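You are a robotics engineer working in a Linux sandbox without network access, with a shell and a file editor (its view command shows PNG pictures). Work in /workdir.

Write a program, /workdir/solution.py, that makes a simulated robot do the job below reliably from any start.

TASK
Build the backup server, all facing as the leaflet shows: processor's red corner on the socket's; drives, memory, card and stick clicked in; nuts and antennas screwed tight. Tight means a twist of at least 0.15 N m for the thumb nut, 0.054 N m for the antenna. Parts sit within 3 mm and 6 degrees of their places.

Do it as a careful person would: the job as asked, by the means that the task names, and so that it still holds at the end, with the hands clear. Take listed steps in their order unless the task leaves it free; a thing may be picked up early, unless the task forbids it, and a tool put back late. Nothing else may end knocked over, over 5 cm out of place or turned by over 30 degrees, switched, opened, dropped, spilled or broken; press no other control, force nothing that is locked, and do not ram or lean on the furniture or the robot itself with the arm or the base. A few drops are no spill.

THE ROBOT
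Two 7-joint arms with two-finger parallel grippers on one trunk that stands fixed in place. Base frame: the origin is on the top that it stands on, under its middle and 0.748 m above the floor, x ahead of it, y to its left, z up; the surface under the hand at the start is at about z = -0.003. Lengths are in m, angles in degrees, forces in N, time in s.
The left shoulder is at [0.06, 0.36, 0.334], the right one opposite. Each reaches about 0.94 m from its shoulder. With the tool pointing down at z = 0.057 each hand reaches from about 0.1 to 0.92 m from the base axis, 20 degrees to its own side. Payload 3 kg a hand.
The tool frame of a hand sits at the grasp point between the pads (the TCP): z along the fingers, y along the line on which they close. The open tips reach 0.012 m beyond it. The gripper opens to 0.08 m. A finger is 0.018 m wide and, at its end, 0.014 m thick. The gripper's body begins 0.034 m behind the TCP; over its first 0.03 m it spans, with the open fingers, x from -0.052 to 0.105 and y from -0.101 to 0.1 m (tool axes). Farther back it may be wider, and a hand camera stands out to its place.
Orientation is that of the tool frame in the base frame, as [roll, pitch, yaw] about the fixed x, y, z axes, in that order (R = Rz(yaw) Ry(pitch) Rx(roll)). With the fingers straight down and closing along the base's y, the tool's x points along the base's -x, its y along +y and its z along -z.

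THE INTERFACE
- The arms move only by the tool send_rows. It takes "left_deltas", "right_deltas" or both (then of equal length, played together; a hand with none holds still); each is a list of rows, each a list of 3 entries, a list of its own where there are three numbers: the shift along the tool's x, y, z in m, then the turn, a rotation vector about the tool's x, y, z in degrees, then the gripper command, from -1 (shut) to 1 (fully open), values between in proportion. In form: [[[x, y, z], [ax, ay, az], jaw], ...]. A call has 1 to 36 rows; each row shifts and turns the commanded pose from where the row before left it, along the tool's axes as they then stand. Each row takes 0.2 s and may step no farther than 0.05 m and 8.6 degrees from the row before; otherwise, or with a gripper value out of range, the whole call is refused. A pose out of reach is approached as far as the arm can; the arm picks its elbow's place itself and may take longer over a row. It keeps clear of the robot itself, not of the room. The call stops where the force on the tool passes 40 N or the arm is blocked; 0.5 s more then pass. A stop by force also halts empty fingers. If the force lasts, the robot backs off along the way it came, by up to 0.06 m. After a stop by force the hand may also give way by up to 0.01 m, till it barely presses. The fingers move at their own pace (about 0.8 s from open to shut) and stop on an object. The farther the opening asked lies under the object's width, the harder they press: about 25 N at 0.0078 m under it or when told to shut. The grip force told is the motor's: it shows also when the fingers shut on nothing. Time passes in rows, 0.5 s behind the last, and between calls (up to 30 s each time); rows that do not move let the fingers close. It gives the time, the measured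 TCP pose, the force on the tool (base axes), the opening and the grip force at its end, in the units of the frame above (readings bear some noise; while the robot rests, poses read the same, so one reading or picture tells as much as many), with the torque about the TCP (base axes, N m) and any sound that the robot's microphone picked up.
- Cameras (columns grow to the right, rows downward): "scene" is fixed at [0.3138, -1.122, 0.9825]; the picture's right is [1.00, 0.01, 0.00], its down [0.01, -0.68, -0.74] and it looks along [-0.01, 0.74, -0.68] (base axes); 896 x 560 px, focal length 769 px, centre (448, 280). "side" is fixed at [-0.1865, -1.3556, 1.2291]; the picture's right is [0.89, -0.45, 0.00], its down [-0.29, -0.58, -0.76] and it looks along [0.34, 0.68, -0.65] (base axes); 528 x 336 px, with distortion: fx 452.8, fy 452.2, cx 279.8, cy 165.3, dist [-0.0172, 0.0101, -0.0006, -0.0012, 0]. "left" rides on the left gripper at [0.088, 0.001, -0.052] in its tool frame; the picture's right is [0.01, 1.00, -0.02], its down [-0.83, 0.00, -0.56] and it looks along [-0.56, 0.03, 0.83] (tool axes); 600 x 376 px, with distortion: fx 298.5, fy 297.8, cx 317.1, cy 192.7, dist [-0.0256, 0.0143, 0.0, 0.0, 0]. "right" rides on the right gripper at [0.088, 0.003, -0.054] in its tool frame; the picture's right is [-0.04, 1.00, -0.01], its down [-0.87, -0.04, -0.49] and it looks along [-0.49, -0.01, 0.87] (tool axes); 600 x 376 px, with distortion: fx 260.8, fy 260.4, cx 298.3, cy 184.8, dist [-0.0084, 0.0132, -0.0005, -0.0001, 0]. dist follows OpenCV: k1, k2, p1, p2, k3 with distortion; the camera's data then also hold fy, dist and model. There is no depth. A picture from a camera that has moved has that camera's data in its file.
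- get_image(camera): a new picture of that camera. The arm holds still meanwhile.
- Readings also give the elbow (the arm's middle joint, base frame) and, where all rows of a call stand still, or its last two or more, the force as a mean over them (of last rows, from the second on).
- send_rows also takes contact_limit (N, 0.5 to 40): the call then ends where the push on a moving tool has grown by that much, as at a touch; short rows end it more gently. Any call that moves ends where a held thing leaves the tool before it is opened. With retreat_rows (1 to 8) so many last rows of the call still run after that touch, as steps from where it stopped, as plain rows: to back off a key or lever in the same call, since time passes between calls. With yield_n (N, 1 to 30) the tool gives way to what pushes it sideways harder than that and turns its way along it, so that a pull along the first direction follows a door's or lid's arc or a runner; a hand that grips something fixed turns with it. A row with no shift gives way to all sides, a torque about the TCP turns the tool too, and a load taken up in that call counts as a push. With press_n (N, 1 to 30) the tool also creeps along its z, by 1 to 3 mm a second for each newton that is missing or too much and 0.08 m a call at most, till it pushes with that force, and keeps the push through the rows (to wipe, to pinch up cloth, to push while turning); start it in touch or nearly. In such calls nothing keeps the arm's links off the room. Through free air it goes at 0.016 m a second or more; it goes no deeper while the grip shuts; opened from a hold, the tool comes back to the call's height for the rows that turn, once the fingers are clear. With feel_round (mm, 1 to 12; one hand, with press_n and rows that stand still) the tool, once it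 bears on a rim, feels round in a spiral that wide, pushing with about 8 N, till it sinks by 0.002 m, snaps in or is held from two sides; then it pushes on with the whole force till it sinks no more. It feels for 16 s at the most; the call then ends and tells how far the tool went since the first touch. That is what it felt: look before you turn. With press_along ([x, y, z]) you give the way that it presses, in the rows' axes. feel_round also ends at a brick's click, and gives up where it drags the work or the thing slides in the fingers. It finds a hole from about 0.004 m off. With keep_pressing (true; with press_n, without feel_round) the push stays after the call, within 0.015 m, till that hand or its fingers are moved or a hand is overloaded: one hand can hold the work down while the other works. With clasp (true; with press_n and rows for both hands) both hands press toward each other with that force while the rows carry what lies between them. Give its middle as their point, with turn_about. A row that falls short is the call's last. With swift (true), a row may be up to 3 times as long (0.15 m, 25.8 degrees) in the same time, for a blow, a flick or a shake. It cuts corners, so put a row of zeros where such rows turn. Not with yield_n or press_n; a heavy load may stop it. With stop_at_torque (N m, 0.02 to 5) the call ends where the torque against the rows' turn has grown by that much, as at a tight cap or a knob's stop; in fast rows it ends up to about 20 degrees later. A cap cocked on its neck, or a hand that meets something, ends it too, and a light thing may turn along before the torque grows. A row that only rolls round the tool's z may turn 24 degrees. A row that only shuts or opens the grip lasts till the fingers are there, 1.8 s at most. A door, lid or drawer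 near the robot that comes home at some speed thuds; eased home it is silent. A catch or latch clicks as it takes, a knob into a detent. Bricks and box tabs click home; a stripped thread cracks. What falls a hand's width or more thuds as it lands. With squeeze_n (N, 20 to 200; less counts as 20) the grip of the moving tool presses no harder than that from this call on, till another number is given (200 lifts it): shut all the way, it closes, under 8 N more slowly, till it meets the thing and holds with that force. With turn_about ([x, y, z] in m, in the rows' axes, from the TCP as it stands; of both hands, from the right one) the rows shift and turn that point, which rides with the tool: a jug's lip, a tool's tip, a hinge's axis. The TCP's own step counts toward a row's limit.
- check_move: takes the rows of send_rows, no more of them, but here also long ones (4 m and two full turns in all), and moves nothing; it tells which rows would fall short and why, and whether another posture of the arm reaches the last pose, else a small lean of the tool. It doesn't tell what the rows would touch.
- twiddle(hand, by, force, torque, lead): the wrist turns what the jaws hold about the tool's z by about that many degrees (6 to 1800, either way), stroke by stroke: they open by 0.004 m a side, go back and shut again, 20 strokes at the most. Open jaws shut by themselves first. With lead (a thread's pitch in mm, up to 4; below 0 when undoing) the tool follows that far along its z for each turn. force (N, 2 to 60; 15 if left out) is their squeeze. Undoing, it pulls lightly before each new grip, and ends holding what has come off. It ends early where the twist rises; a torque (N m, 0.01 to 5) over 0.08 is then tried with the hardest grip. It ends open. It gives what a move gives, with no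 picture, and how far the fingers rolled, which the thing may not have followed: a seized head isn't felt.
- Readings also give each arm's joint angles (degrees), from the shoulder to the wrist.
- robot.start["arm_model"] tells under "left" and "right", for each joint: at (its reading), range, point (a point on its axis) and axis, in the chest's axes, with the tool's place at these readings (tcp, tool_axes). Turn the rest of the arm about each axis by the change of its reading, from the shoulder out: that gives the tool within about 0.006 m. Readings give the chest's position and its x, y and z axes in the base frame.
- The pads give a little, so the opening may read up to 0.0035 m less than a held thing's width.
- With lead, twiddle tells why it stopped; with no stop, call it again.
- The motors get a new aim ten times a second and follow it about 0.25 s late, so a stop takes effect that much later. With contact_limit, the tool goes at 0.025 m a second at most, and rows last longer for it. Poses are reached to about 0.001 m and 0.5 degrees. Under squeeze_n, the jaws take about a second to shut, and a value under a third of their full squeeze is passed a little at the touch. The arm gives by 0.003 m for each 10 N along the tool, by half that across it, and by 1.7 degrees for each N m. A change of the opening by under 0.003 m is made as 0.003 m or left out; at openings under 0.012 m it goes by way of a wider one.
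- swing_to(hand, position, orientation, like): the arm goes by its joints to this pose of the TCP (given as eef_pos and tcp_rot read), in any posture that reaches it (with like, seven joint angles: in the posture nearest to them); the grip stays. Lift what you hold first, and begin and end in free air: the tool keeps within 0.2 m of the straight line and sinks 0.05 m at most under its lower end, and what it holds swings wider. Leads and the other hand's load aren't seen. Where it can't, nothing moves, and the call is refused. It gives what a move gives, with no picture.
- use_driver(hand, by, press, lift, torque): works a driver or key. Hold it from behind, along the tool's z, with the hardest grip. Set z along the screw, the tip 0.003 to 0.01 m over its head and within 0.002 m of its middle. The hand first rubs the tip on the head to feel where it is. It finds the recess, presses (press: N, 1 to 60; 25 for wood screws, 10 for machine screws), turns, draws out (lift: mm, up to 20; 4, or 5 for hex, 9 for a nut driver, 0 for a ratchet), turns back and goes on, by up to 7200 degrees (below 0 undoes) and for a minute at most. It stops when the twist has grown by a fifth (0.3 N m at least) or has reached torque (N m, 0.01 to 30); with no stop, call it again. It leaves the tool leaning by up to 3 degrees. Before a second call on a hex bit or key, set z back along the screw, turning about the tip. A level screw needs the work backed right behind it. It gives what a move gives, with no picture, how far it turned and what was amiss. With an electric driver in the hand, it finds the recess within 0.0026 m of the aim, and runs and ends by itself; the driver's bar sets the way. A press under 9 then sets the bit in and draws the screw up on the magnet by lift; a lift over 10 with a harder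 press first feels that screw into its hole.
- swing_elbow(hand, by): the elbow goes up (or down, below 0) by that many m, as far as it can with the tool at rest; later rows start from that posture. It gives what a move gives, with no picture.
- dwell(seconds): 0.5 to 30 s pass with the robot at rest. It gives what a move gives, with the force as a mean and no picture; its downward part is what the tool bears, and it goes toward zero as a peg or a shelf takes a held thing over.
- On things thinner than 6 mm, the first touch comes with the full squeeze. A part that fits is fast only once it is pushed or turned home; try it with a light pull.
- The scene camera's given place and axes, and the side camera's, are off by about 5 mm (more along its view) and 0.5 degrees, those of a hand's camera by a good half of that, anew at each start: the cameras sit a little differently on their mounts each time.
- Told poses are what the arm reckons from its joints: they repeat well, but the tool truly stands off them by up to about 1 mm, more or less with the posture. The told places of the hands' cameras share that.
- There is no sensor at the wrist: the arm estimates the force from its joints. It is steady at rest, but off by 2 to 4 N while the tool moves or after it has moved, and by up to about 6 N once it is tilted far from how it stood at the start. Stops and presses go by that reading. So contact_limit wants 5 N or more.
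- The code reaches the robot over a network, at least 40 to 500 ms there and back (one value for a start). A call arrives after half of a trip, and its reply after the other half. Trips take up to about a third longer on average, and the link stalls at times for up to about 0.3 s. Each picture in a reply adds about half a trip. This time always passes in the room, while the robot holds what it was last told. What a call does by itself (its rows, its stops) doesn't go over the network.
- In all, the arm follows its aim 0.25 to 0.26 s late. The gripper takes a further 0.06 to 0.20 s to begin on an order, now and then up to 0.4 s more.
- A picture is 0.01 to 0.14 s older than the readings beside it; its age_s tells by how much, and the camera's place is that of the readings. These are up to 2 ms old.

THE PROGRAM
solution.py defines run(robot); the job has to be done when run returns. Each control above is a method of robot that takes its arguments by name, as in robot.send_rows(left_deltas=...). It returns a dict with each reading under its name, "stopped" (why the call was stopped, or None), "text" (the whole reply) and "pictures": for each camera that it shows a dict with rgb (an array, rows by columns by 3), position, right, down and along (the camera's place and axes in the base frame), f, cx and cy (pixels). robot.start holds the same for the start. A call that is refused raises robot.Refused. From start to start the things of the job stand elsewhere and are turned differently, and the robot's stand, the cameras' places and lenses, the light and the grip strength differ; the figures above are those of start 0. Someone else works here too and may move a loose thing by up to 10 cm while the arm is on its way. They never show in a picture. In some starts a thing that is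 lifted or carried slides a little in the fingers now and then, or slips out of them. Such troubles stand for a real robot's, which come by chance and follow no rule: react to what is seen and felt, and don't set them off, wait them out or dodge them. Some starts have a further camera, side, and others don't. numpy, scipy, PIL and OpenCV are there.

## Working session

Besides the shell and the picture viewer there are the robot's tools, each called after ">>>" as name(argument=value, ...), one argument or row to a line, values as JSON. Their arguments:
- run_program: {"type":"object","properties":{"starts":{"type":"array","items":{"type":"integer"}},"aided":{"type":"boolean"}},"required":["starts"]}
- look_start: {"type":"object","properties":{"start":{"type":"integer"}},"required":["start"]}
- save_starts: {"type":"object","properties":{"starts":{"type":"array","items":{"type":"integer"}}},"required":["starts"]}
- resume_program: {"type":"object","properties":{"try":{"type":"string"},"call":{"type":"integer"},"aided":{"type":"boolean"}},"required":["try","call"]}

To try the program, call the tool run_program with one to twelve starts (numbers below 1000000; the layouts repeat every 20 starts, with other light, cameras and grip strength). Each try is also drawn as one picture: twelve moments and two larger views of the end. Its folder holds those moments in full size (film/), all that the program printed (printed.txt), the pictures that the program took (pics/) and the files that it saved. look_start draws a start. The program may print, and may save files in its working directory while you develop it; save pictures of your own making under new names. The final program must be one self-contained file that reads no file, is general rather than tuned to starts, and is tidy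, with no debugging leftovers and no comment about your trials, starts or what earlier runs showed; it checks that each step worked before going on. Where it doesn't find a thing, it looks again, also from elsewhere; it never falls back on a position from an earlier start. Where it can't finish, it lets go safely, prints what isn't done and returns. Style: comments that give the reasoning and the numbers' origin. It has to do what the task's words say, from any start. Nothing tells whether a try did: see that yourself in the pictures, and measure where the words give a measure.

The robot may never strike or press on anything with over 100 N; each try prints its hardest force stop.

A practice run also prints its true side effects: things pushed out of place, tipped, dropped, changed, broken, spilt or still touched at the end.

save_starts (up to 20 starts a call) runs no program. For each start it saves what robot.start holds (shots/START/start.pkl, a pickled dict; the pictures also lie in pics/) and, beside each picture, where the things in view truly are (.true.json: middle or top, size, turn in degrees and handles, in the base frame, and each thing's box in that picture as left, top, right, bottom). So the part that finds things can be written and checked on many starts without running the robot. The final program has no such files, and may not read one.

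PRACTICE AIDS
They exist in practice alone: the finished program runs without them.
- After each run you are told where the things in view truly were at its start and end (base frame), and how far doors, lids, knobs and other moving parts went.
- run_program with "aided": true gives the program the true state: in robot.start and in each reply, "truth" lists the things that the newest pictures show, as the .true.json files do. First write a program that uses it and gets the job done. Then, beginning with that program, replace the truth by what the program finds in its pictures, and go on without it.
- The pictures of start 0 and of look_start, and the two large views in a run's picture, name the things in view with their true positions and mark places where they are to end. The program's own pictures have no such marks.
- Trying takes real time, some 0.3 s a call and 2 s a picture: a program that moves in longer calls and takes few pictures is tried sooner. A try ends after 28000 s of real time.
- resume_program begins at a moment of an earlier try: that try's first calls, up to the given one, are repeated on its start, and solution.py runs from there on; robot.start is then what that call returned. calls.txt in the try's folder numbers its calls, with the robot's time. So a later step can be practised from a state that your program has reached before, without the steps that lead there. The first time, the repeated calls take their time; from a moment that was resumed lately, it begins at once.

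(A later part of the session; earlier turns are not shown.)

View /workdir/v/scenes0.png

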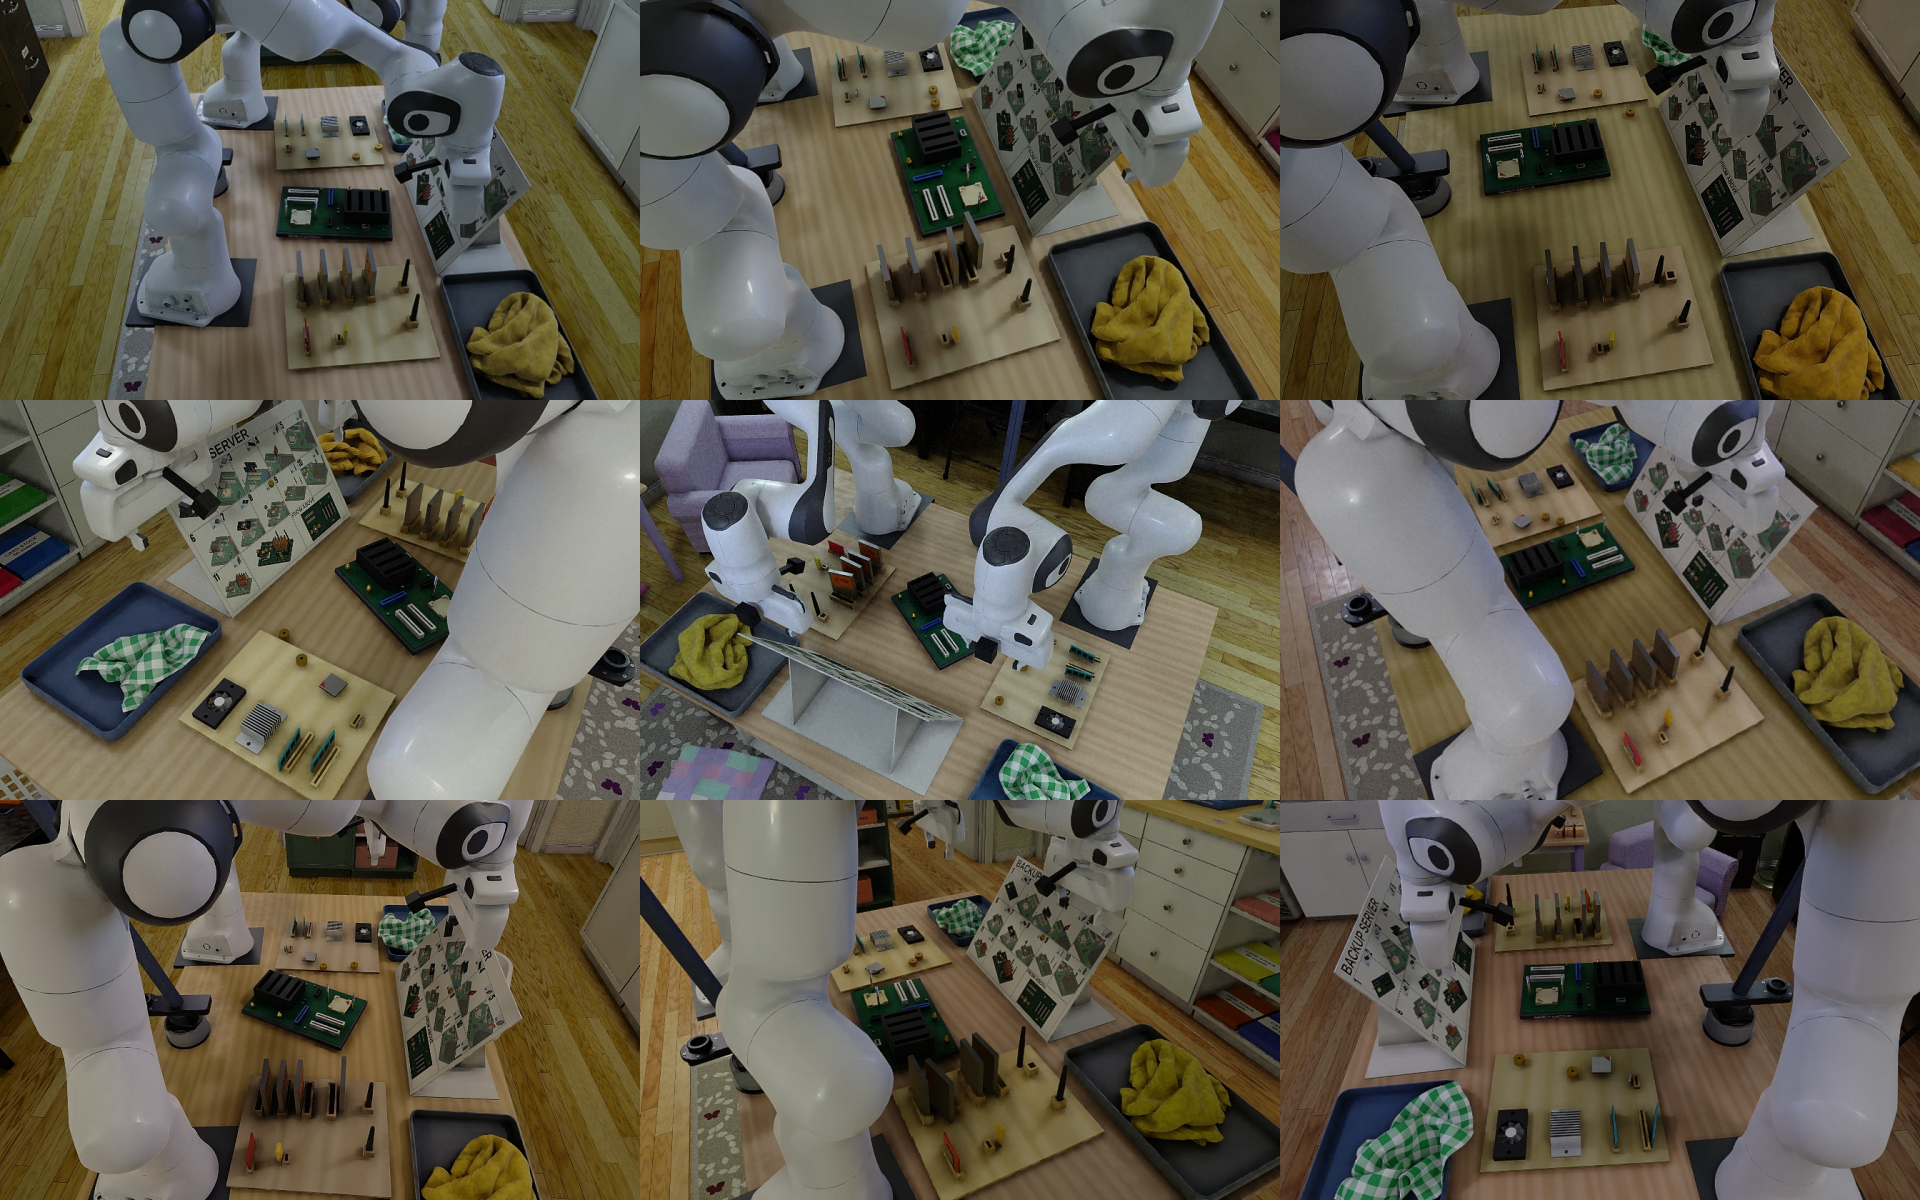

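View /workdir/v/scenes9.png

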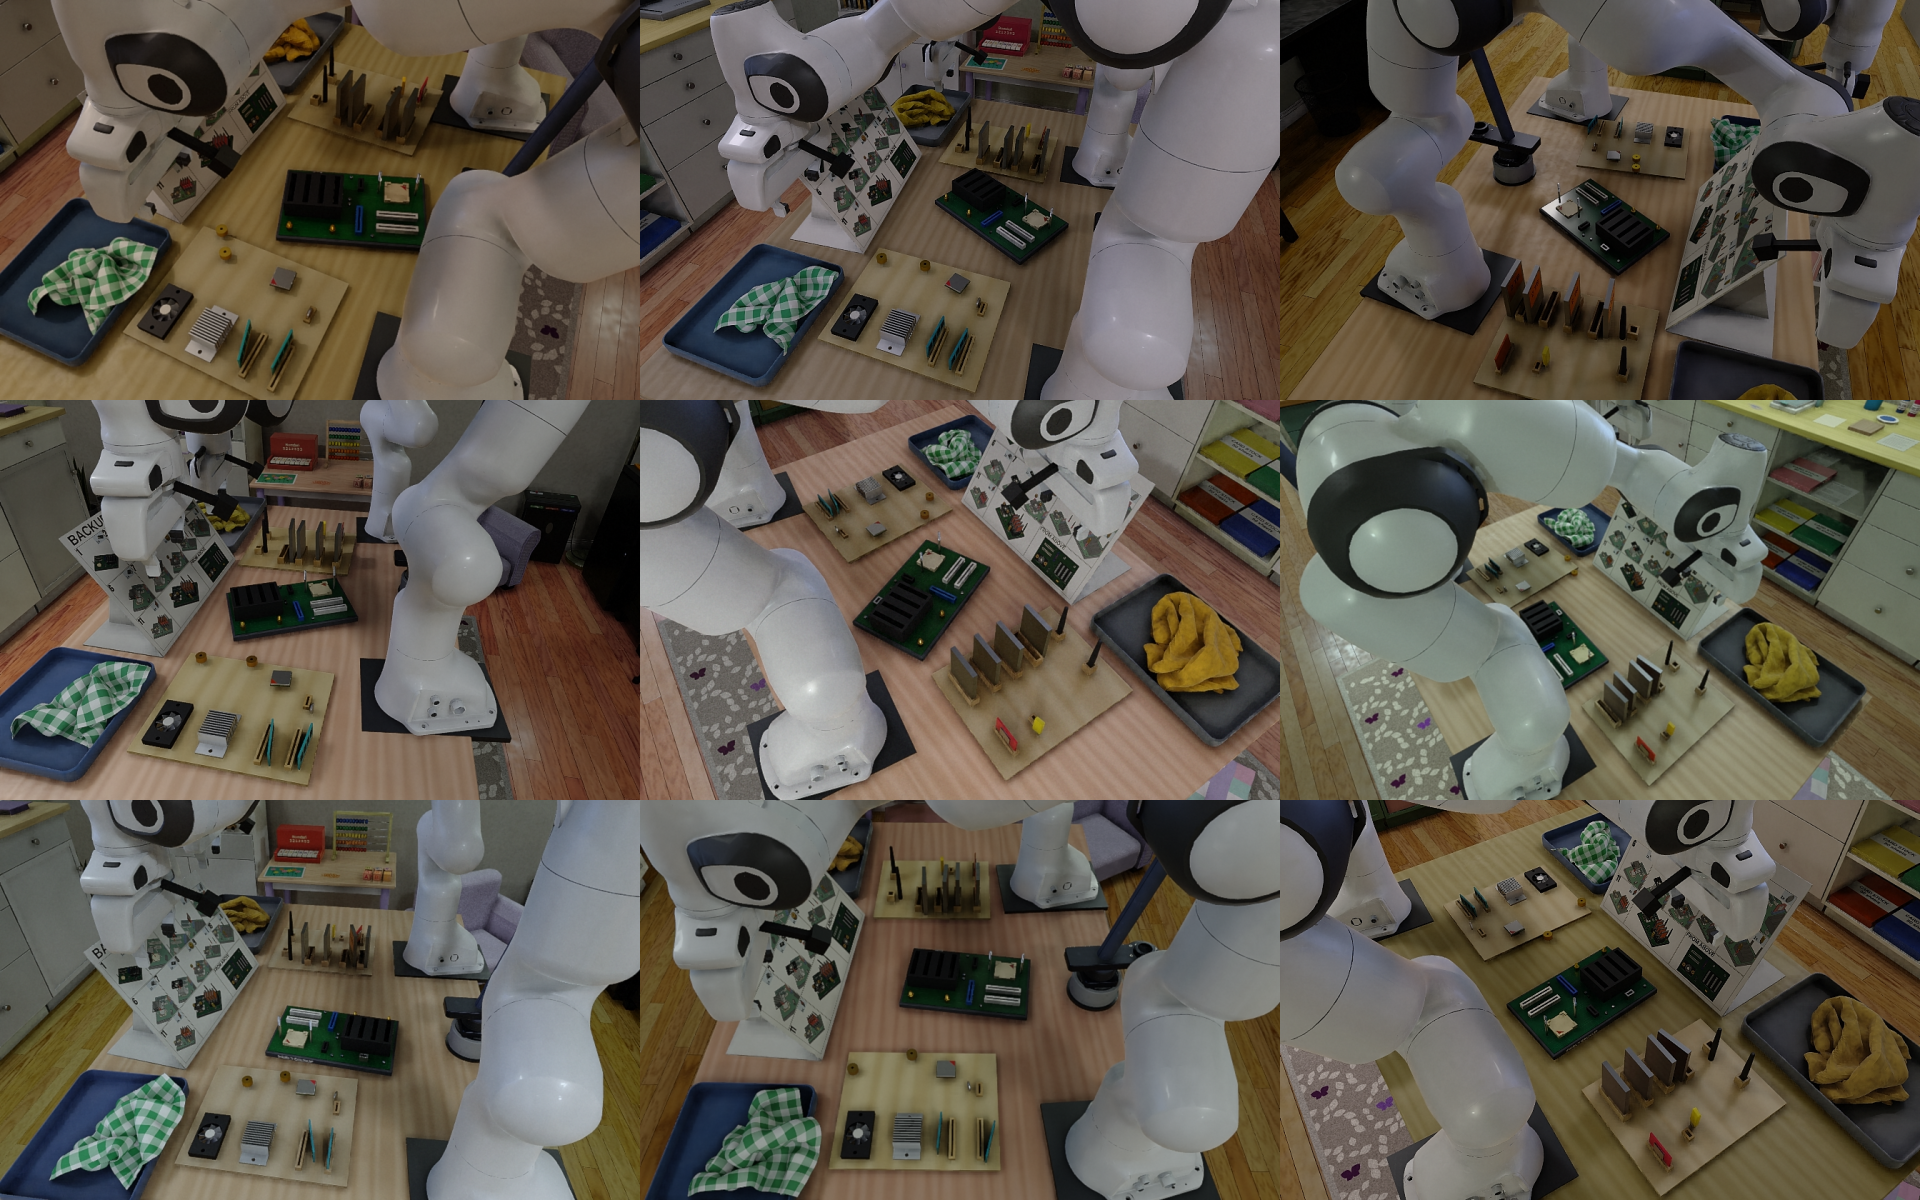

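```bash
cd /workdir && python3 -c "
import json, numpy as np
for s in range(20):
    T={}
    for c in ['scene','side','left','right']:
        try: t=json.load(open(f'shots/{s}/pics/000_{c}.true.json'))['things']
        except: continue
        for x in t: T[(x['name'],tuple(x['centre']))]=x
    ab={'backup server':'SRV','processor':'cpu','heat sink':'hs','cooling fan':'fan','hard drive':'hd','memory module':'mem','network card':'nic','boot stick':'usb','thumb nut':'nut','antenna':'ant','coin cell':'coin'}
    L=sorted(T.values(), key=lambda x:(x['name'],x['centre']))
    print(s, len(L), ' '.join('%s(%d,%d,%d|%d%s)'%(ab.get(x['name'],x['name']),x['centre'][0]*1000,x['centre'][1]*1000,x['foot_top_z'][0]*1000,x['yaw'],(' t%d'%x['tilt'] if x['tilt']>1 else '')+(' S%d'%(x['size'][0]*1000) if x['name']=='backup server' else '')) for x in L))
"
```

```text
0 16 ant(494,-350,5|-174) ant(504,-441,5|-174) SRV(343,-105,-3|-2 S286) usb(362,-488,5|-95) fan(419,276,5|-84) hd(265,-365,5|-174) hd(315,-359,5|-174) hd(366,-354,5|-174) hd(417,-348,5|-174) hs(328,266,5|-84) mem(196,256,5|96) mem(246,262,5|96) nic(282,-491,5|-174) cpu(280,126,14|-172) nut(404,116,5|134) nut(471,162,5|70)
1 16 ant(456,-333,7|55) SRV(399,-67,-1|92 S288) usb(321,-436,7|101) coin(251,221,7|-16) fan(459,302,7|-94) hd(229,-301,7|1) hd(281,-301,7|1) hd(354,-300,7|175) hd(400,-277,7|6) hs(367,308,7|-94) mem(222,318,7|85) mem(278,335,7|86) nic(234,-430,7|-179) cpu(296,174,17|174) nut(429,135,7|164) nut(436,178,7|83)
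2 16 ant(428,-282,6|101) ant(449,-369,6|178) SRV(259,60,-2|0 S268) usb(321,-385,6|72) fan(484,362,6|-89) hd(237,-266,6|-2) hd(285,-267,6|-2) hd(333,-269,6|-2) hd(381,-271,6|-2) hs(398,361,6|-89) mem(284,374,6|87) mem(329,365,6|90) nic(236,-386,6|178) cpu(336,231,15|1) nut(410,219,6|-160) nut(475,151,-2|-122)
3 16 ant(458,-298,-1|-67) SRV(297,-70,-9|-26 S270) usb(322,-410,-1|-112) coin(221,245,-1|176) fan(443,336,-1|-89) hd(241,-289,-1|0) hd(289,-289,-1|0) hd(337,-289,-1|0) hd(385,-288,-1|0) hs(357,335,-1|-89) mem(246,323,-1|90) mem(292,349,-1|95) nic(244,-409,-1|-180) cpu(299,206,8|173) nut(375,190,-1|172) nut(441,152,-9|116)
4 16 ant(448,-286,7|-17) ant(453,-350,7|-180) SRV(305,-3,0|-120 S260) usb(320,-383,7|80) fan(437,363,7|-89) hd(243,-258,7|0) hd(289,-258,7|0) hd(319,-263,7|-3) hd(361,-263,7|14) hs(353,362,7|-89) mem(243,353,7|85) mem(302,366,7|98) nic(247,-374,7|-180) cpu(295,237,16|8) nut(342,243,7|17) nut(451,231,7|-147)
5 16 ant(420,-442,-2|176) ant(446,-349,-2|127) SRV(335,-9,-10|175 S261) usb(295,-439,-2|76) fan(468,265,-2|-97) hd(217,-336,-2|-4) hd(263,-339,-2|-4) hd(310,-342,-2|-4) hd(356,-345,-2|-4) hs(384,274,-2|-97) mem(250,308,-2|83) mem(296,299,-2|92) nic(212,-452,-2|176) cpu(307,156,6|-165) nut(362,143,-2|144) nut(385,109,-2|-51)
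6 16 ant(431,-235,6|-85) SRV(297,70,-2|152 S287) usb(250,-337,6|82) coin(235,314,6|-14) fan(483,393,6|-95) hd(220,-206,6|-2) hd(254,-209,6|-5) hd(288,-210,6|-6) hd(378,-204,6|-6) hs(391,401,6|-95) mem(259,418,6|85) mem(291,418,6|87) nic(194,-332,6|175 t2) cpu(310,268,16|-11) nut(350,224,6|-136) nut(440,226,6|21)
7 16 ant(465,-248,3|-49) SRV(310,6,-6|-99 S292) usb(322,-387,3|99) coin(274,273,3|-4) fan(499,365,3|-93) hd(240,-247,3|-4) hd(270,-271,3|8) hd(344,-255,3|-4) hd(375,-252,3|3) hs(405,369,3|-93) mem(283,381,3|95) mem(342,371,3|87) nic(234,-378,3|176) cpu(334,233,12|14) nut(436,211,3|104) nut(463,231,3|105)
8 16 ant(485,-419,5|-2) SRV(305,-149,-3|178 S292) usb(326,-499,5|96) coin(237,131,5|-14) fan(457,226,5|-92) hd(253,-388,5|1) hd(289,-394,5|0) hd(357,-385,5|1) hd(409,-384,5|1) hs(363,229,5|-92) mem(209,238,5|73) mem(280,237,5|-92) nic(270,-514,5|-172 t5) cpu(288,94,15|-5) nut(345,107,5|-53) nut(449,66,5|-34)
9 16 ant(419,-246,3|29) SRV(260,57,-5|13 S290) usb(245,-321,3|99) coin(265,309,3|-7) fan(502,380,3|-97) hd(207,-196,3|-6) hd(244,-190,3|-7) hd(331,-209,3|-8) hd(362,-213,3|-6) hs(410,391,3|-97) mem(283,391,3|84) mem(347,396,3|99) nic(196,-324,3|174) cpu(332,260,12|-179) nut(454,243,3|-92) nut(483,197,3|-178)
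10 16 ant(445,-336,7|-77) SRV(291,-74,-2|-31 S292) usb(278,-445,7|-100) coin(276,212,7|174) fan(501,306,7|-94) hd(213,-310,7|0) hd(285,-302,7|-4) hd(316,-301,7|-4) hd(389,-309,7|-4) hs(407,311,7|-94) mem(285,324,7|80) mem(333,310,7|82) nic(228,-429,7|176 t2) cpu(329,177,16|162) nut(411,149,7|119) nut(511,155,7|83)
11 16 ant(418,-359,3|155) ant(443,-431,3|-174) SRV(279,-97,-5|-26 S261) usb(314,-457,3|-84) fan(345,283,3|-80) hd(203,-362,3|3) hd(244,-362,3|7) hd(317,-350,3|6) hd(384,-341,3|10) hs(262,269,3|-80) mem(119,245,3|88) mem(198,261,3|103) nic(240,-476,3|-174) cpu(221,136,11|-163) nut(280,148,3|-75) nut(291,109,3|148)
12 16 ant(426,-171,8|165) SRV(325,99,0|18 S289) usb(259,-270,8|-88) coin(248,420,8|-9) fan(496,465,8|-98) hd(215,-127,8|-6) hd(266,-133,8|-6) hd(317,-138,8|-6) hd(344,-149,8|0) hs(404,478,8|-98) mem(252,505,8|77) mem(310,500,8|93) nic(203,-255,8|174) cpu(313,350,17|179) nut(379,304,8|99) nut(485,300,8|-20)
13 16 ant(518,-364,7|-173) SRV(317,-136,-2|-148 S286) usb(364,-519,7|-70) coin(207,142,6|-2) fan(422,264,7|-80) hd(288,-380,7|7) hd(339,-374,7|7) hd(389,-368,7|7) hd(457,-358,7|7) hs(332,247,7|-80) mem(208,231,7|100) mem(232,239,7|90) nic(305,-506,6|-173) cpu(295,99,16|-168) nut(422,93,7|9) nut(463,150,7|-8)
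14 16 ant(449,-331,7|140) SRV(233,-118,0|94 S269) usb(329,-481,7|97) coin(201,141,7|-169) fan(375,284,7|-79) hd(258,-370,7|9) hd(288,-362,7|6) hd(335,-357,7|6) hd(363,-353,7|15) hs(290,268,7|-79) mem(193,237,7|105) mem(214,258,7|101) nic(256,-486,7|-174) cpu(252,123,16|6) nut(421,100,0|47) nut(434,169,7|56)
15 16 ant(453,-309,2|-45) SRV(303,13,-6|173 S273) usb(339,-432,2|81) coin(289,189,2|-17) fan(504,295,2|-93) hd(236,-318,2|-4) hd(277,-320,2|12) hd(349,-317,2|-3) hd(412,-322,2|-2) hs(416,299,2|-93) mem(290,310,2|88) mem(323,295,2|103) nic(263,-427,2|163 t4) cpu(347,173,11|0) nut(393,148,2|-178) nut(466,168,2|172)
16 16 ant(415,-329,-1|-77) SRV(268,-37,-9|-11 S268) usb(305,-421,-1|90) coin(286,222,-1|-173) fan(483,301,-1|-95) hd(224,-301,-1|-5) hd(272,-304,-1|-5) hd(301,-299,-1|-7) hd(352,-293,-1|-2) hs(398,308,-1|-95) mem(258,333,-1|72) mem(343,312,-1|82) nic(218,-420,-1|175) cpu(325,184,8|-5) nut(390,147,-1|-104) nut(501,172,-1|66)
17 16 ant(479,-386,5|-74) ant(494,-454,5|-176) SRV(344,-134,-3|8 S267) usb(368,-476,5|84) fan(442,259,5|-86) hd(274,-373,5|4) hd(321,-370,5|4) hd(369,-367,5|4) hd(396,-365,5|14) hs(356,254,5|-86) mem(244,246,5|100) mem(280,253,5|94) nic(284,-492,5|-176) cpu(308,124,13|6) nut(366,69,-3|130) nut(486,124,5|-42)
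18 16 ant(476,-309,0|-85) SRV(333,-64,-8|-178 S272) usb(344,-444,0|113) coin(242,204,-1|-5) fan(469,298,0|-90) hd(242,-333,0|1) hd(308,-324,0|1) hd(357,-323,0|0) hd(383,-335,0|-5) hs(381,297,0|-90) mem(241,277,0|96) mem(294,310,0|93) nic(263,-446,-1|-180) cpu(323,163,8|-161) nut(402,110,-8|59) nut(462,156,0|138)
19 16 ant(519,-329,3|-63) SRV(312,-113,-4|-68 S274) usb(363,-450,3|-97) coin(243,174,3|-10) fan(474,279,3|-88) hd(265,-356,3|-5) hd(333,-347,3|2) hd(382,-345,3|2) hd(431,-343,3|2) hs(386,275,3|-88) mem(246,267,3|99) mem(292,260,3|93) nic(292,-471,3|-178) cpu(324,142,12|5) nut(498,118,3|179) nut(544,149,-9|-96 t90)
```

>>> look_start(
  start=19,
)

```text
time: 0.0
left_eef_pos: [0.5481, 0.131, 0.315]
left_tcp_rot: [180.0, 0.0, 180.0]
left_force: [0.0, 0.0, 0.0]
left_ft_torque: [0.0, 0.0, 0.0]
left_gripper_width: 0.08
left_grasp_force: 0.1
left_joint angles: [20.2, -0.4, 5.0, 121.7, 0.0, 58.8, 25.2]
left_elbow: [0.132, 0.3261, 0.651]
right_eef_pos: [0.5538, -0.3272, 0.2742]
right_tcp_rot: [180.0, 0.0, -179.9]
right_force: [0.0, 0.0, 0.0]
right_ft_torque: [0.0, 0.0, 0.0]
right_gripper_width: 0.08
right_grasp_force: 0.0
right_joint angles: [1.3, -4.9, 2.4, 133.5, 0.3, 51.4, 3.5]
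right_elbow: [0.1147, -0.355, 0.6559]
chest position: [-0.0, -0.0001, 0.3339]
chest axes: [[1.0, 0.0003, 0.0], [-0.0003, 1.0, 0.0], [0.0, 0.0, 1.0]]
pictures: runs/002_start19/pics/000_scene.png, runs/002_start19/pics/000_right.png, runs/002_start19/pics/000_left.png, runs/002_start19/pics/000_side.png
```

View /workdir/runs/002_start19/pics/000_scene.png

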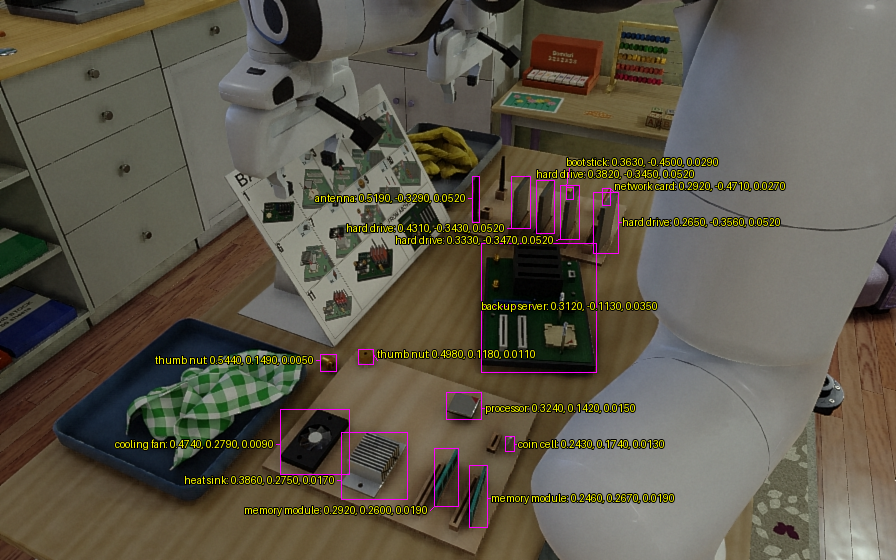

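View /workdir/runs/002_start19/pics/000_left.png

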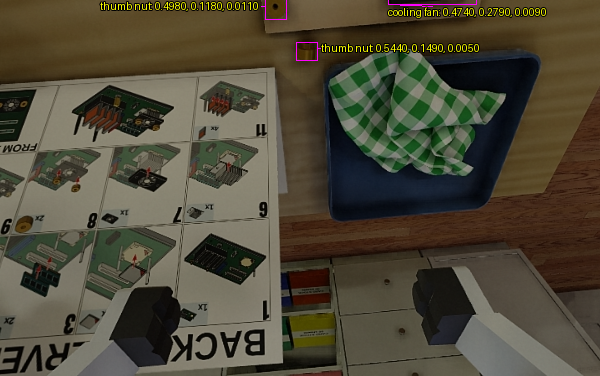

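```bash
mkdir -p /workdir/dev && cd /workdir/dev && cat > base0.py <<'EOF'
import numpy as np, cv2, pickle, time
from scipy.spatial.transform import Rotation as Rot

def down(yaw=0.0, pitch=0.0):
    """tool down; yaw about base z (0 = camera on the robot's side); pitch leans the fingers away from camera"""
    R0 = np.diag([-1.0, 1.0, -1.0])
    return Rot.from_euler('z', yaw, degrees=True).as_matrix() @ Rot.from_euler('y', -pitch, degrees=True).as_matrix() @ R0

class Bot:
    def __init__(self, robot):
        self.r = robot; self.s = robot.start; self.jaw = {'left': 1.0, 'right': 1.0}; self.n = 0
    def pose(self, h):
        return np.array(self.s[h + '_eef_pos']), Rot.from_euler('xyz', self.s[h + '_tcp_rot'], degrees=True).as_matrix()
    def rows(self, h, way, step=0.045, turn=8.0):
        p, R = self.pose(h); out = []
        for q, S in way:
            q = np.array(q, float)
            rv = Rot.from_matrix(R.T @ S).as_rotvec()
            n = max(1, int(np.ceil(max(np.linalg.norm(q - p) / step, np.degrees(np.linalg.norm(rv)) / turn))))
            dR = Rot.from_rotvec(rv / n).as_matrix(); d = (q - p) / n
            for i in range(n):
                out.append([(R.T @ d).tolist(), np.degrees(rv / n).tolist(), self.jaw[h]]); R = R @ dR
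            p = q
        return out
    def send(self, h, rows, **kw):
        for i in range(0, len(rows), 36):
            self.s = self.r.send_rows(**{h + '_deltas': rows[i:i + 36]}, **kw)
            if self.s['stopped']:
                print('STOPPED', self.s['stopped']); break
        return self.s
    def go(self, h, p, R, step=0.045, **kw):
        self.send(h, self.rows(h, [(p, R)], step), **kw)
        q, S = self.pose(h)
        print(h, 'go', np.round(p, 4), 'err mm', np.round((q - p) * 1000, 1), 'deg', np.round(Rot.from_matrix(R.T @ S).as_rotvec(degrees=True), 2), 't', self.s['time'], 'F', self.s[h + '_force'], 'q', self.s[h + '_joint angles'], list(self.s.get('pictures', {})))
    def snap(self, cam, tag=''):
        s = self.r.get_image(camera=cam)
        pic = s['pictures'][cam]
        pic['state'] = {k: v for k, v in self.s.items() if k not in ('pictures', 'arm_model')}
        pic['truth'] = s.get('truth')
        pickle.dump(pic, open('p%02d_%s%s.pkl' % (self.n, cam, tag), 'wb')); self.n += 1
        return s
EOF
cat > e1.py <<'EOF'
def run(robot):
    b = Bot(robot)
    b.go('left', [0.45, 0.3, 0.35], down(0))
    print(b.s['text'])
    b.go('right', [0.45, -0.4, 0.35], down(0))
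    s = b.snap('scene'); print(s['text'], list(s))
    b.go('left', [0.36, 0.2, 0.25], down(0, -34)); b.snap('left')
    b.go('right', [0.42, -0.42, 0.25], down(0, -30)); b.snap('right')
    b.go('left', [0.39, -0.1, 0.22], down(0, -34)); b.snap('left')
    b.go('left', [0.45, -0.1, 0.22], down(7, 30)); b.snap('left')
    for z, dx in ((0.25, 0.04), (0.16, 0.0)):
        for y in (0.02, -0.1, -0.22):
            b.go('left', [0.54 + dx - (y + 0.1) * 0.13, y, z], down(7, 30)); b.snap('left')
    b.go('left', [0.45, -0.1, 0.25], down(0, 0)); b.snap('scene')
EOF
cat base0.py e1.py > ../solution.py
```

```text
(no output)
```

>>> run_program(
  starts=[0],
  aided=true,
)

```text
start 0: the program ran to its end; ended at 28 s after 25 calls; force stops 0; side effects: none; picture: runs/003_start0/film.png
truly, at the start (base frame, m): backup server middle [0.343, -0.105, 0.038], turned -2.0 degrees; processor middle [0.28, 0.126, 0.017], turned -172.0 degrees; heat sink middle [0.328, 0.266, 0.019], turned -84.0 degrees; cooling fan middle [0.419, 0.276, 0.011], turned -84.0 degrees; hard drive middle [0.265, -0.365, 0.056], turned -174.0 degrees; hard drive middle [0.315, -0.359, 0.056], turned -174.0 degrees; hard drive middle [0.366, -0.354, 0.056], turned -174.0 degrees; hard drive middle [0.417, -0.348, 0.056], turned -174.0 degrees; memory module middle [0.196, 0.256, 0.021], turned 96.0 degrees; memory module middle [0.246, 0.262, 0.021], turned 96.0 degrees; network card middle [0.282, -0.491, 0.029], turned -174.0 degrees; boot stick middle [0.362, -0.488, 0.031], turned -95.0 degrees; thumb nut middle [0.404, 0.116, 0.013], turned 134.0 degrees; antenna middle [0.494, -0.35, 0.056], turned -174.0 degrees; thumb nut middle [0.471, 0.162, 0.013], turned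 70.0 degrees; antenna middle [0.504, -0.441, 0.056], turned -174.0 degrees
truly, at the end (base frame, m): backup server middle [0.343, -0.105, 0.038], turned -2.0 degrees; processor middle [0.28, 0.126, 0.017], turned -172.0 degrees; heat sink middle [0.328, 0.266, 0.019], turned -84.0 degrees; cooling fan middle [0.419, 0.276, 0.011], turned -84.0 degrees; hard drive middle [0.265, -0.365, 0.056], turned -174.0 degrees; hard drive middle [0.315, -0.359, 0.056], turned -174.0 degrees; hard drive middle [0.366, -0.354, 0.056], turned -174.0 degrees; hard drive middle [0.417, -0.348, 0.056], turned -174.0 degrees; memory module middle [0.196, 0.256, 0.021], turned 96.0 degrees; memory module middle [0.246, 0.262, 0.021], turned 96.0 degrees; network card middle [0.282, -0.491, 0.029], turned -174.0 degrees; boot stick middle [0.362, -0.488, 0.031], turned -95.0 degrees; thumb nut middle [0.404, 0.116, 0.013], turned 134.0 degrees; antenna middle [0.494, -0.35, 0.056], turned -174.0 degrees; thumb nut middle [0.471, 0.162, 0.013], turned 70.0 degrees; antenna middle [0.504, -0.441, 0.056], turned -174.0 degrees
]
left_gripper_width: 0.08
left_grasp_force: 0.0
left_joint angles: [50.3, -35.5, -37.0, 143.3, -22.1, 67.7, 27.5]
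left_elbow: [0.015, 0.492, 0.63]
right_eef_pos: [0.5436, -0.3733, 0.2987]
right_tcp_rot: [180.0, 0.0, -179.9]
right_force: [1.1, 2.0, -0.1]
right_ft_torque: [-0.28, 0.01, -0.03]
right_gripper_width: 0.08
right_grasp_force: 0.1
right_joint angles: [-1.9, -8.6, 0.3, 133.7, 0.0, 54.9, -1.6]
right_elbow: [0.0941, -0.3609, 0.6591]
left joints allow a turn about the tool's z of: [270.0, -110.0]
chest position: [0.0002, -0.0001, 0.3339]
chest axes: [[1.0, 0.0001, 0.0], [-0.0001, 1.0, 0.0], [0.0, 0.0, 1.0]]
right go [ 0.45 -0.4   0.35] err mm [-0.7  0.  -0.9] deg [ 0.  -0.2 -0. ] t 3.2 F [0.2, -0.4, -1.6] q [-3.7, -28.5, -2.0, 144.7, -1.0, 63.6, -5.0] []
taken ['stopped', 'text', 'taken', 'truth', 'pictures']
left go [0.36 0.2  0.25] err mm [-0.3 -0.7  0.6] deg [ 0.04 -0.2   0.08] t 5.3 F [0.3, 2.0, 0.5] q [63.1, -13.3, -40.8, 141.3, 5.3, 79.9, 23.0] []
right go [ 0.42 -0.42  0.25] err mm [-0.2 -0.5  0.2] deg [-0.15  0.   -0.09] t 7.2 F [0.8, 1.7, -1.4] q [-4.9, -6.9, -2.7, 137.0, -4.0, 79.8, -5.8] []
left go [ 0.39 -0.1   0.22] err mm [ 0.8 -0.4 -0.1] deg [ 0.01  0.2  -0.17] t 10.4 F [-1.8, 2.3, 0.2] q [71.5, 27.1, -29.2, 100.8, 35.0, 85.2, 29.6] []
left go [ 0.45 -0.1   0.22] err mm [-0.9 -0.5  0.3] deg [ 0.   -0.    0.17] t 14.1 F [-0.3, 0.8, 0.8] q [108.5, 22.4, -56.5, 125.3, -17.1, 28.8, 77.3] []
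left go [0.5644 0.02   0.25  ] err mm [ 0.2  1.2 -0.7] deg [0.05 0.1  0.26] t 16.0 F [-0.4, 2.5, -0.5] q [93.1, 16.4, -58.4, 128.1, -18.3, 22.5, 60.9] []
left go [ 0.58 -0.1   0.25] err mm [ 0.4 -1.4 -0.2] deg [-0.15  0.3  -0.26] t 17.7 F [-1.1, 2.7, -0.3] q [84.6, 30.5, -44.3, 106.7, -6.0, 32.7, 59.7] []
left go [ 0.5956 -0.22    0.25  ] err mm [0.3 0.2 0.8] deg [-0.1  -0.1  -0.17] t 19.4 F [0.4, 2.3, -0.5] q [77.9, 47.5, -37.9, 76.6, 1.2, 46.9, 60.4] []
left go [0.5244 0.02   0.16  ] err mm [ 0.5  0.4 -1.2] deg [ 0.3  -0.2  -0.17] t 21.9 F [-0.5, 1.0, 0.7] q [93.3, 26.3, -54.7, 135.5, -13.2, 9.1, 65.1] []
left go [ 0.54 -0.1   0.16] err mm [-0.1  0.2 -0.4] deg [-0.1  -0.    0.17] t 23.8 F [-0.6, 1.6, 0.0] q [87.9, 36.3, -43.5, 114.5, -4.8, 22.0, 64.9] []
left go [ 0.5556 -0.22    0.16  ] err mm [ 0.  -0.1 -0.5] deg [-0.2   0.1   0.17] t 25.4 F [0.7, 0.8, 0.7] q [81.3, 50.1, -36.2, 86.0, -0.6, 37.3, 66.6] []
left go [ 0.45 -0.1   0.25] err mm [-0.4  0.4  0.4] deg [ 0.4 -0.5  0. ] t 27.5 F [0.9, 0.8, 0.7] q [75.5, 15.5, -27.3, 112.9, 8.7, 53.0, 43.9] []
```

```bash
cd /workdir/runs/003_start0 && ls -R . | head -80; cat calls.txt | head -30; head -c 1500 printed.txt; python3 -c "
import pickle
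p=pickle.load(open('p03_left.pkl','rb'))
print(p['truth'])"
```

```text
.:
calls.txt
film
film.png
p00_scene.pkl
p01_left.pkl
p02_right.pkl
p03_left.pkl
p04_left.pkl
p05_left.pkl
p06_left.pkl
p07_left.pkl
p08_left.pkl
p09_left.pkl
p10_left.pkl
p11_scene.pkl
pics
printed.txt
solution.py

./film:
00_0s.png
01_3s.png
02_3s.png
03_10s.png
04_16s.png
05_16s.png
06_22s.png
07_22s.png
08_28s.png
09_28s.png
10_28s.png
11_28s.png

./pics:
000_left.json
000_left.png
000_right.json
000_right.png
000_scene.json
000_scene.png
000_side.json
000_side.png
003_scene.json
003_scene.png
005_left.json
005_left.png
007_right.json
007_right.png
010_left.json
010_left.png
012_left.json
012_left.png
015_left.json
015_left.png
017_left.json
017_left.png
019_left.json
019_left.png
022_left.json
022_left.png
024_left.json
024_left.png
026_left.json
026_left.png
029_scene.json
029_scene.png
1 1.9 s send_rows
2 3.2 s send_rows
3 3.4 s get_image
4 5.3 s send_rows
5 5.5 s get_image
6 7.2 s send_rows
7 7.4 s get_image
8 10.4 s send_rows
9 10.6 s get_image
10 14.1 s send_rows
11 14.4 s get_image
12 16.0 s send_rows
13 16.2 s get_image
14 17.7 s send_rows
15 17.9 s get_image
16 19.4 s send_rows
17 19.7 s get_image
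18 21.9 s send_rows
19 22.1 s get_image
20 23.8 s send_rows
21 24.0 s get_image
22 25.4 s send_rows
23 25.7 s get_image
24 27.5 s send_rows
25 27.8 s get_image
left go [0.45 0.3  0.35] err mm [-0.4  0.4 -0.4] deg [ 0.2 -0.2 -0.1] t 1.9 F [-0.1, -0.2, -0.7] q [50.3, -35.5, -37.0, 143.3, -22.1, 67.7, 27.5] []
time: 1.9
left_eef_pos: [0.4496, 0.3004, 0.3496]
left_tcp_rot: [-179.8, 0.2, -179.9]
left_force: [-0.1, -0.2, -0.7]
left_ft_torque: [0.09, -0.07, -0.08]
left_gripper_width: 0.08
left_grasp_force: 0.0
left_joint angles: [50.3, -35.5, -37.0, 143.3, -22.1, 67.7, 27.5]
left_elbow: [0.015, 0.492, 0.63]
right_eef_pos: [0.5436, -0.3733, 0.2987]
right_tcp_rot: [180.0, 0.0, -179.9]
right_force: [1.1, 2.0, -0.1]
right_ft_torque: [-0.28, 0.01, -0.03]
right_gripper_width: 0.08
right_grasp_force: 0.1
right_joint angles: [-1.9, -8.6, 0.3, 133.7, 0.0, 54.9, -1.6]
right_elbow: [0.0941, -0.3609, 0.6591]
left joints allow a turn about the tool's z of: [270.0, -110.0]
chest position: [0.0002, -0.0001, 0.3339]
chest axes: [[1.0, 0.0001, 0.0], [-0.0001, 1.0, 0.0], [0.0, 0.0, 1.0]]
right go [ 0.45 -0.4   0.35] err mm [-0.7  0.  -0.9] deg [ 0.  -0.2 -0. ] t 3.2 F [0.2, -0.4, -1.6] q [-3.7, -28.5, -2.0, 144.7, -1.0, 63.6, -5.0] []
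taken ['stopped', 'text', 'taken', 'truth', 'pictures']
left go [0.36 0.2  0.25] err mm [-0.3 -0.7  0.6] deg [ 0.04 -0.2   0.08] t 5.3 F [0.3, 2.0, 0.5] q [63.1, -13.3, -40.8, 141.3, 5.3, 79.9, 23.0] []
right go [ 0.42 -0.42  0.25] err mm [-0.2 -0.5  0.2] deg [-0.15  0.   -0.09] t 7.2 F [0.8, 1.7, -1.4] q [-4.9, -6.9, -2.7, 137.0, -4.0, 79.8, -5.8] []
left go [ 0.39 -0.1   0.22] err mm [ 0.8 -0.4 -0.1] deg [ 0.01  0.2  -0.17] [{'name': 'backup server', 'centre': [0.343, -0.105, 0.038], 'size': [0.286, 0.178, 0.082], 'yaw': -2.0, 'tilt': 0, 'foot_top_z': [-0.003, 0.079]}, {'name': 'coin cell', 'centre': [0.216, 0.164, 0.015], 'size': [0.003, 0.02, 0.02], 'yaw': -2.0, 'tilt': 0, 'foot_top_z': [0.005, 0.025]}, {'name': 'processor', 'centre': [0.28, 0.126, 0.017], 'size': [0.038, 0.038, 0.006], 'yaw': -172.0, 'tilt': 0, 'foot_top_z': [0.014, 0.02]}, {'name': 'heat sink', 'centre': [0.328, 0.266, 0.019], 'size': [0.09, 0.049, 0.029], 'yaw': -84.0, 'tilt': 0, 'foot_top_z': [0.005, 0.033]}, {'name': 'cooling fan', 'centre': [0.419, 0.276, 0.011], 'size': [0.09, 0.051, 0.012], 'yaw': -84.0, 'tilt': 0, 'foot_top_z': [0.005, 0.017]}, {'name': 'hard drive', 'centre': [0.265, -0.365, 0.056], 'size': [0.01, 0.071, 0.102], 'yaw': -174.0, 'tilt': 0, 'foot_top_z': [0.005, 0.107]}, {'name': 'hard drive', 'centre': [0.315, -0.359, 0.056], 'size': [0.01, 0.071, 0.102], 'yaw': -174.0, 'tilt': 0, 'foot_top_z': [0.005, 0.107]}, {'name': 'hard drive', 'centre': [0.366, -0.354, 0.056], 'size': [0.01, 0.071, 0.102], 'yaw': -174.0, 'tilt': 0, 'foot_top_z': [0.005, 0.107]}, {'name': 'hard drive', 'centre': [0.417, -0.348, 0.056], 'size': [0.01, 0.071, 0.102], 'yaw': -174.0, 'tilt': 0, 'foot_top_z': [0.005, 0.107]}, {'name': 'memory module', 'centre': [0.196, 0.256, 0.021], 'size': [0.069, 0.003, 0.033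], 'yaw': 96.0, 'tilt': 0, 'foot_top_z': [0.005, 0.038]}, {'name': 'memory module', 'centre': [0.246, 0.262, 0.021], 'size': [0.069, 0.003, 0.033], 'yaw': 96.0, 'tilt': 0, 'foot_top_z': [0.005, 0.038]}, {'name': 'network card', 'centre': [0.282, -0.491, 0.029], 'size': [0.006, 0.055, 0.049], 'yaw': -174.0, 'tilt': 1, 'foot_top_z': [0.005, 0.054]}, {'name': 'boot stick', 'centre': [0.362, -0.488, 0.031], 'size': [0.018, 0.008, 0.053], 'yaw': -95.0, 'tilt': 0, 'foot_top_z': [0.005, 0.058]}, {'name': 'thumb nut', 'centre': [0.404, 0.116, 0.013], 'size': [0.022, 0.022, 0.016], 'yaw': 134.0, 'tilt': 0, 'foot_top_z': [0.005, 0.021]}, {'name': 'antenna', 'centre': [0.494, -0.35, 0.056], 'size': [0.012, 0.012, 0.102], 'yaw': -174.0, 'tilt': 0, 'foot_top_z': [0.005, 0.107]}, {'name': 'thumb nut', 'centre': [0.471, 0.162, 0.013], 'size': [0.022, 0.022, 0.016], 'yaw': 70.0, 'tilt': 0, 'foot_top_z': [0.005, 0.021]}]
```

View /workdir/runs/003_start0/film.png

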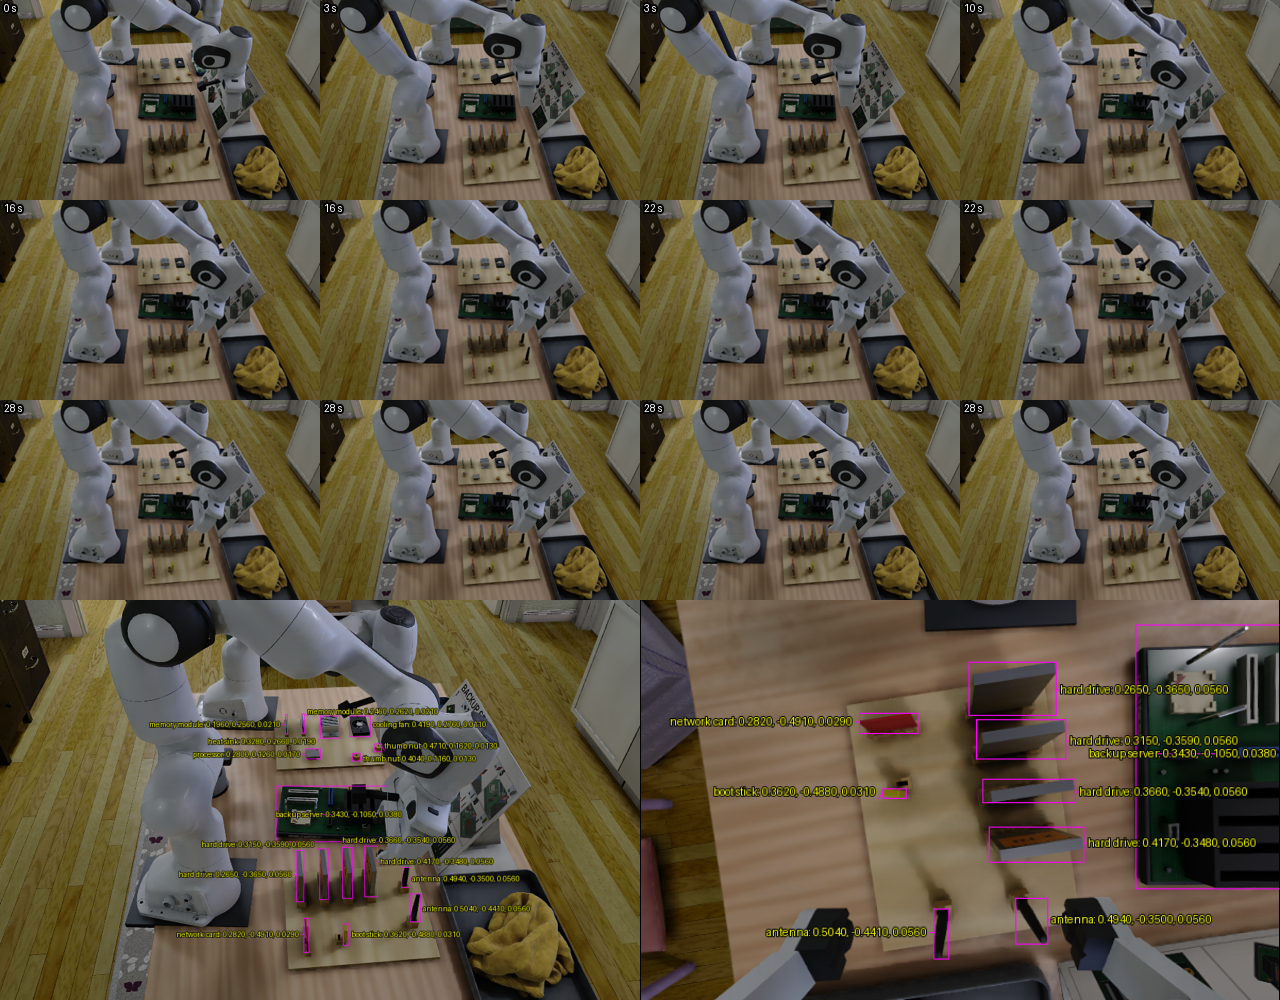

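```bash
cd /workdir/dev && cat > mont.py <<'EOF'
import sys, pickle, cv2, numpy as np
# usage: mont.py out cols scale rot gamma files...
out, cols, sc, rot, gam = sys.argv[1], int(sys.argv[2]), float(sys.argv[3]), int(sys.argv[4]), float(sys.argv[5])
ims=[]
for f in sys.argv[6:]:
    im = pickle.load(open(f,'rb'))['rgb'][:,:,::-1] if f.endswith('pkl') else cv2.imread(f)
    if rot: im = im[::-1,::-1]
    im = cv2.resize(np.ascontiguousarray(im), None, fx=sc, fy=sc, interpolation=cv2.INTER_CUBIC if sc>1 else cv2.INTER_AREA)
    im = (255*(im/255.)**gam).astype(np.uint8)
    cv2.putText(im, '/'.join(f.split('/')[-3:]).replace('pics/','')[-34:], (3,12), 0, 0.4, (0,255,255), 1)
    ims.append(im)
H=max(i.shape[0] for i in ims); W=max(i.shape[1] for i in ims)
ims=[np.pad(i,((0,H-i.shape[0]),(0,W-i.shape[1]),(0,0))) for i in ims]
while len(ims)%cols: ims.append(np.zeros_like(ims[0]))
cv2.imwrite('/workdir/v/'+out+'.png', np.vstack([np.hstack(ims[i:i+cols]) for i in range(0,len(ims),cols)]))
EOF
R=../runs/003_start0; python3 mont.py a 1 2 1 0.8 $R/p04_left.pkl; python3 mont.py b 2 1.6 1 0.8 $R/p0[5-9]_left.pkl $R/p10_left.pkl;  python3 mont.py c 2 1.6 1 0.7 $R/p0[1-3]*.pkl
```

```text
(no output)
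```

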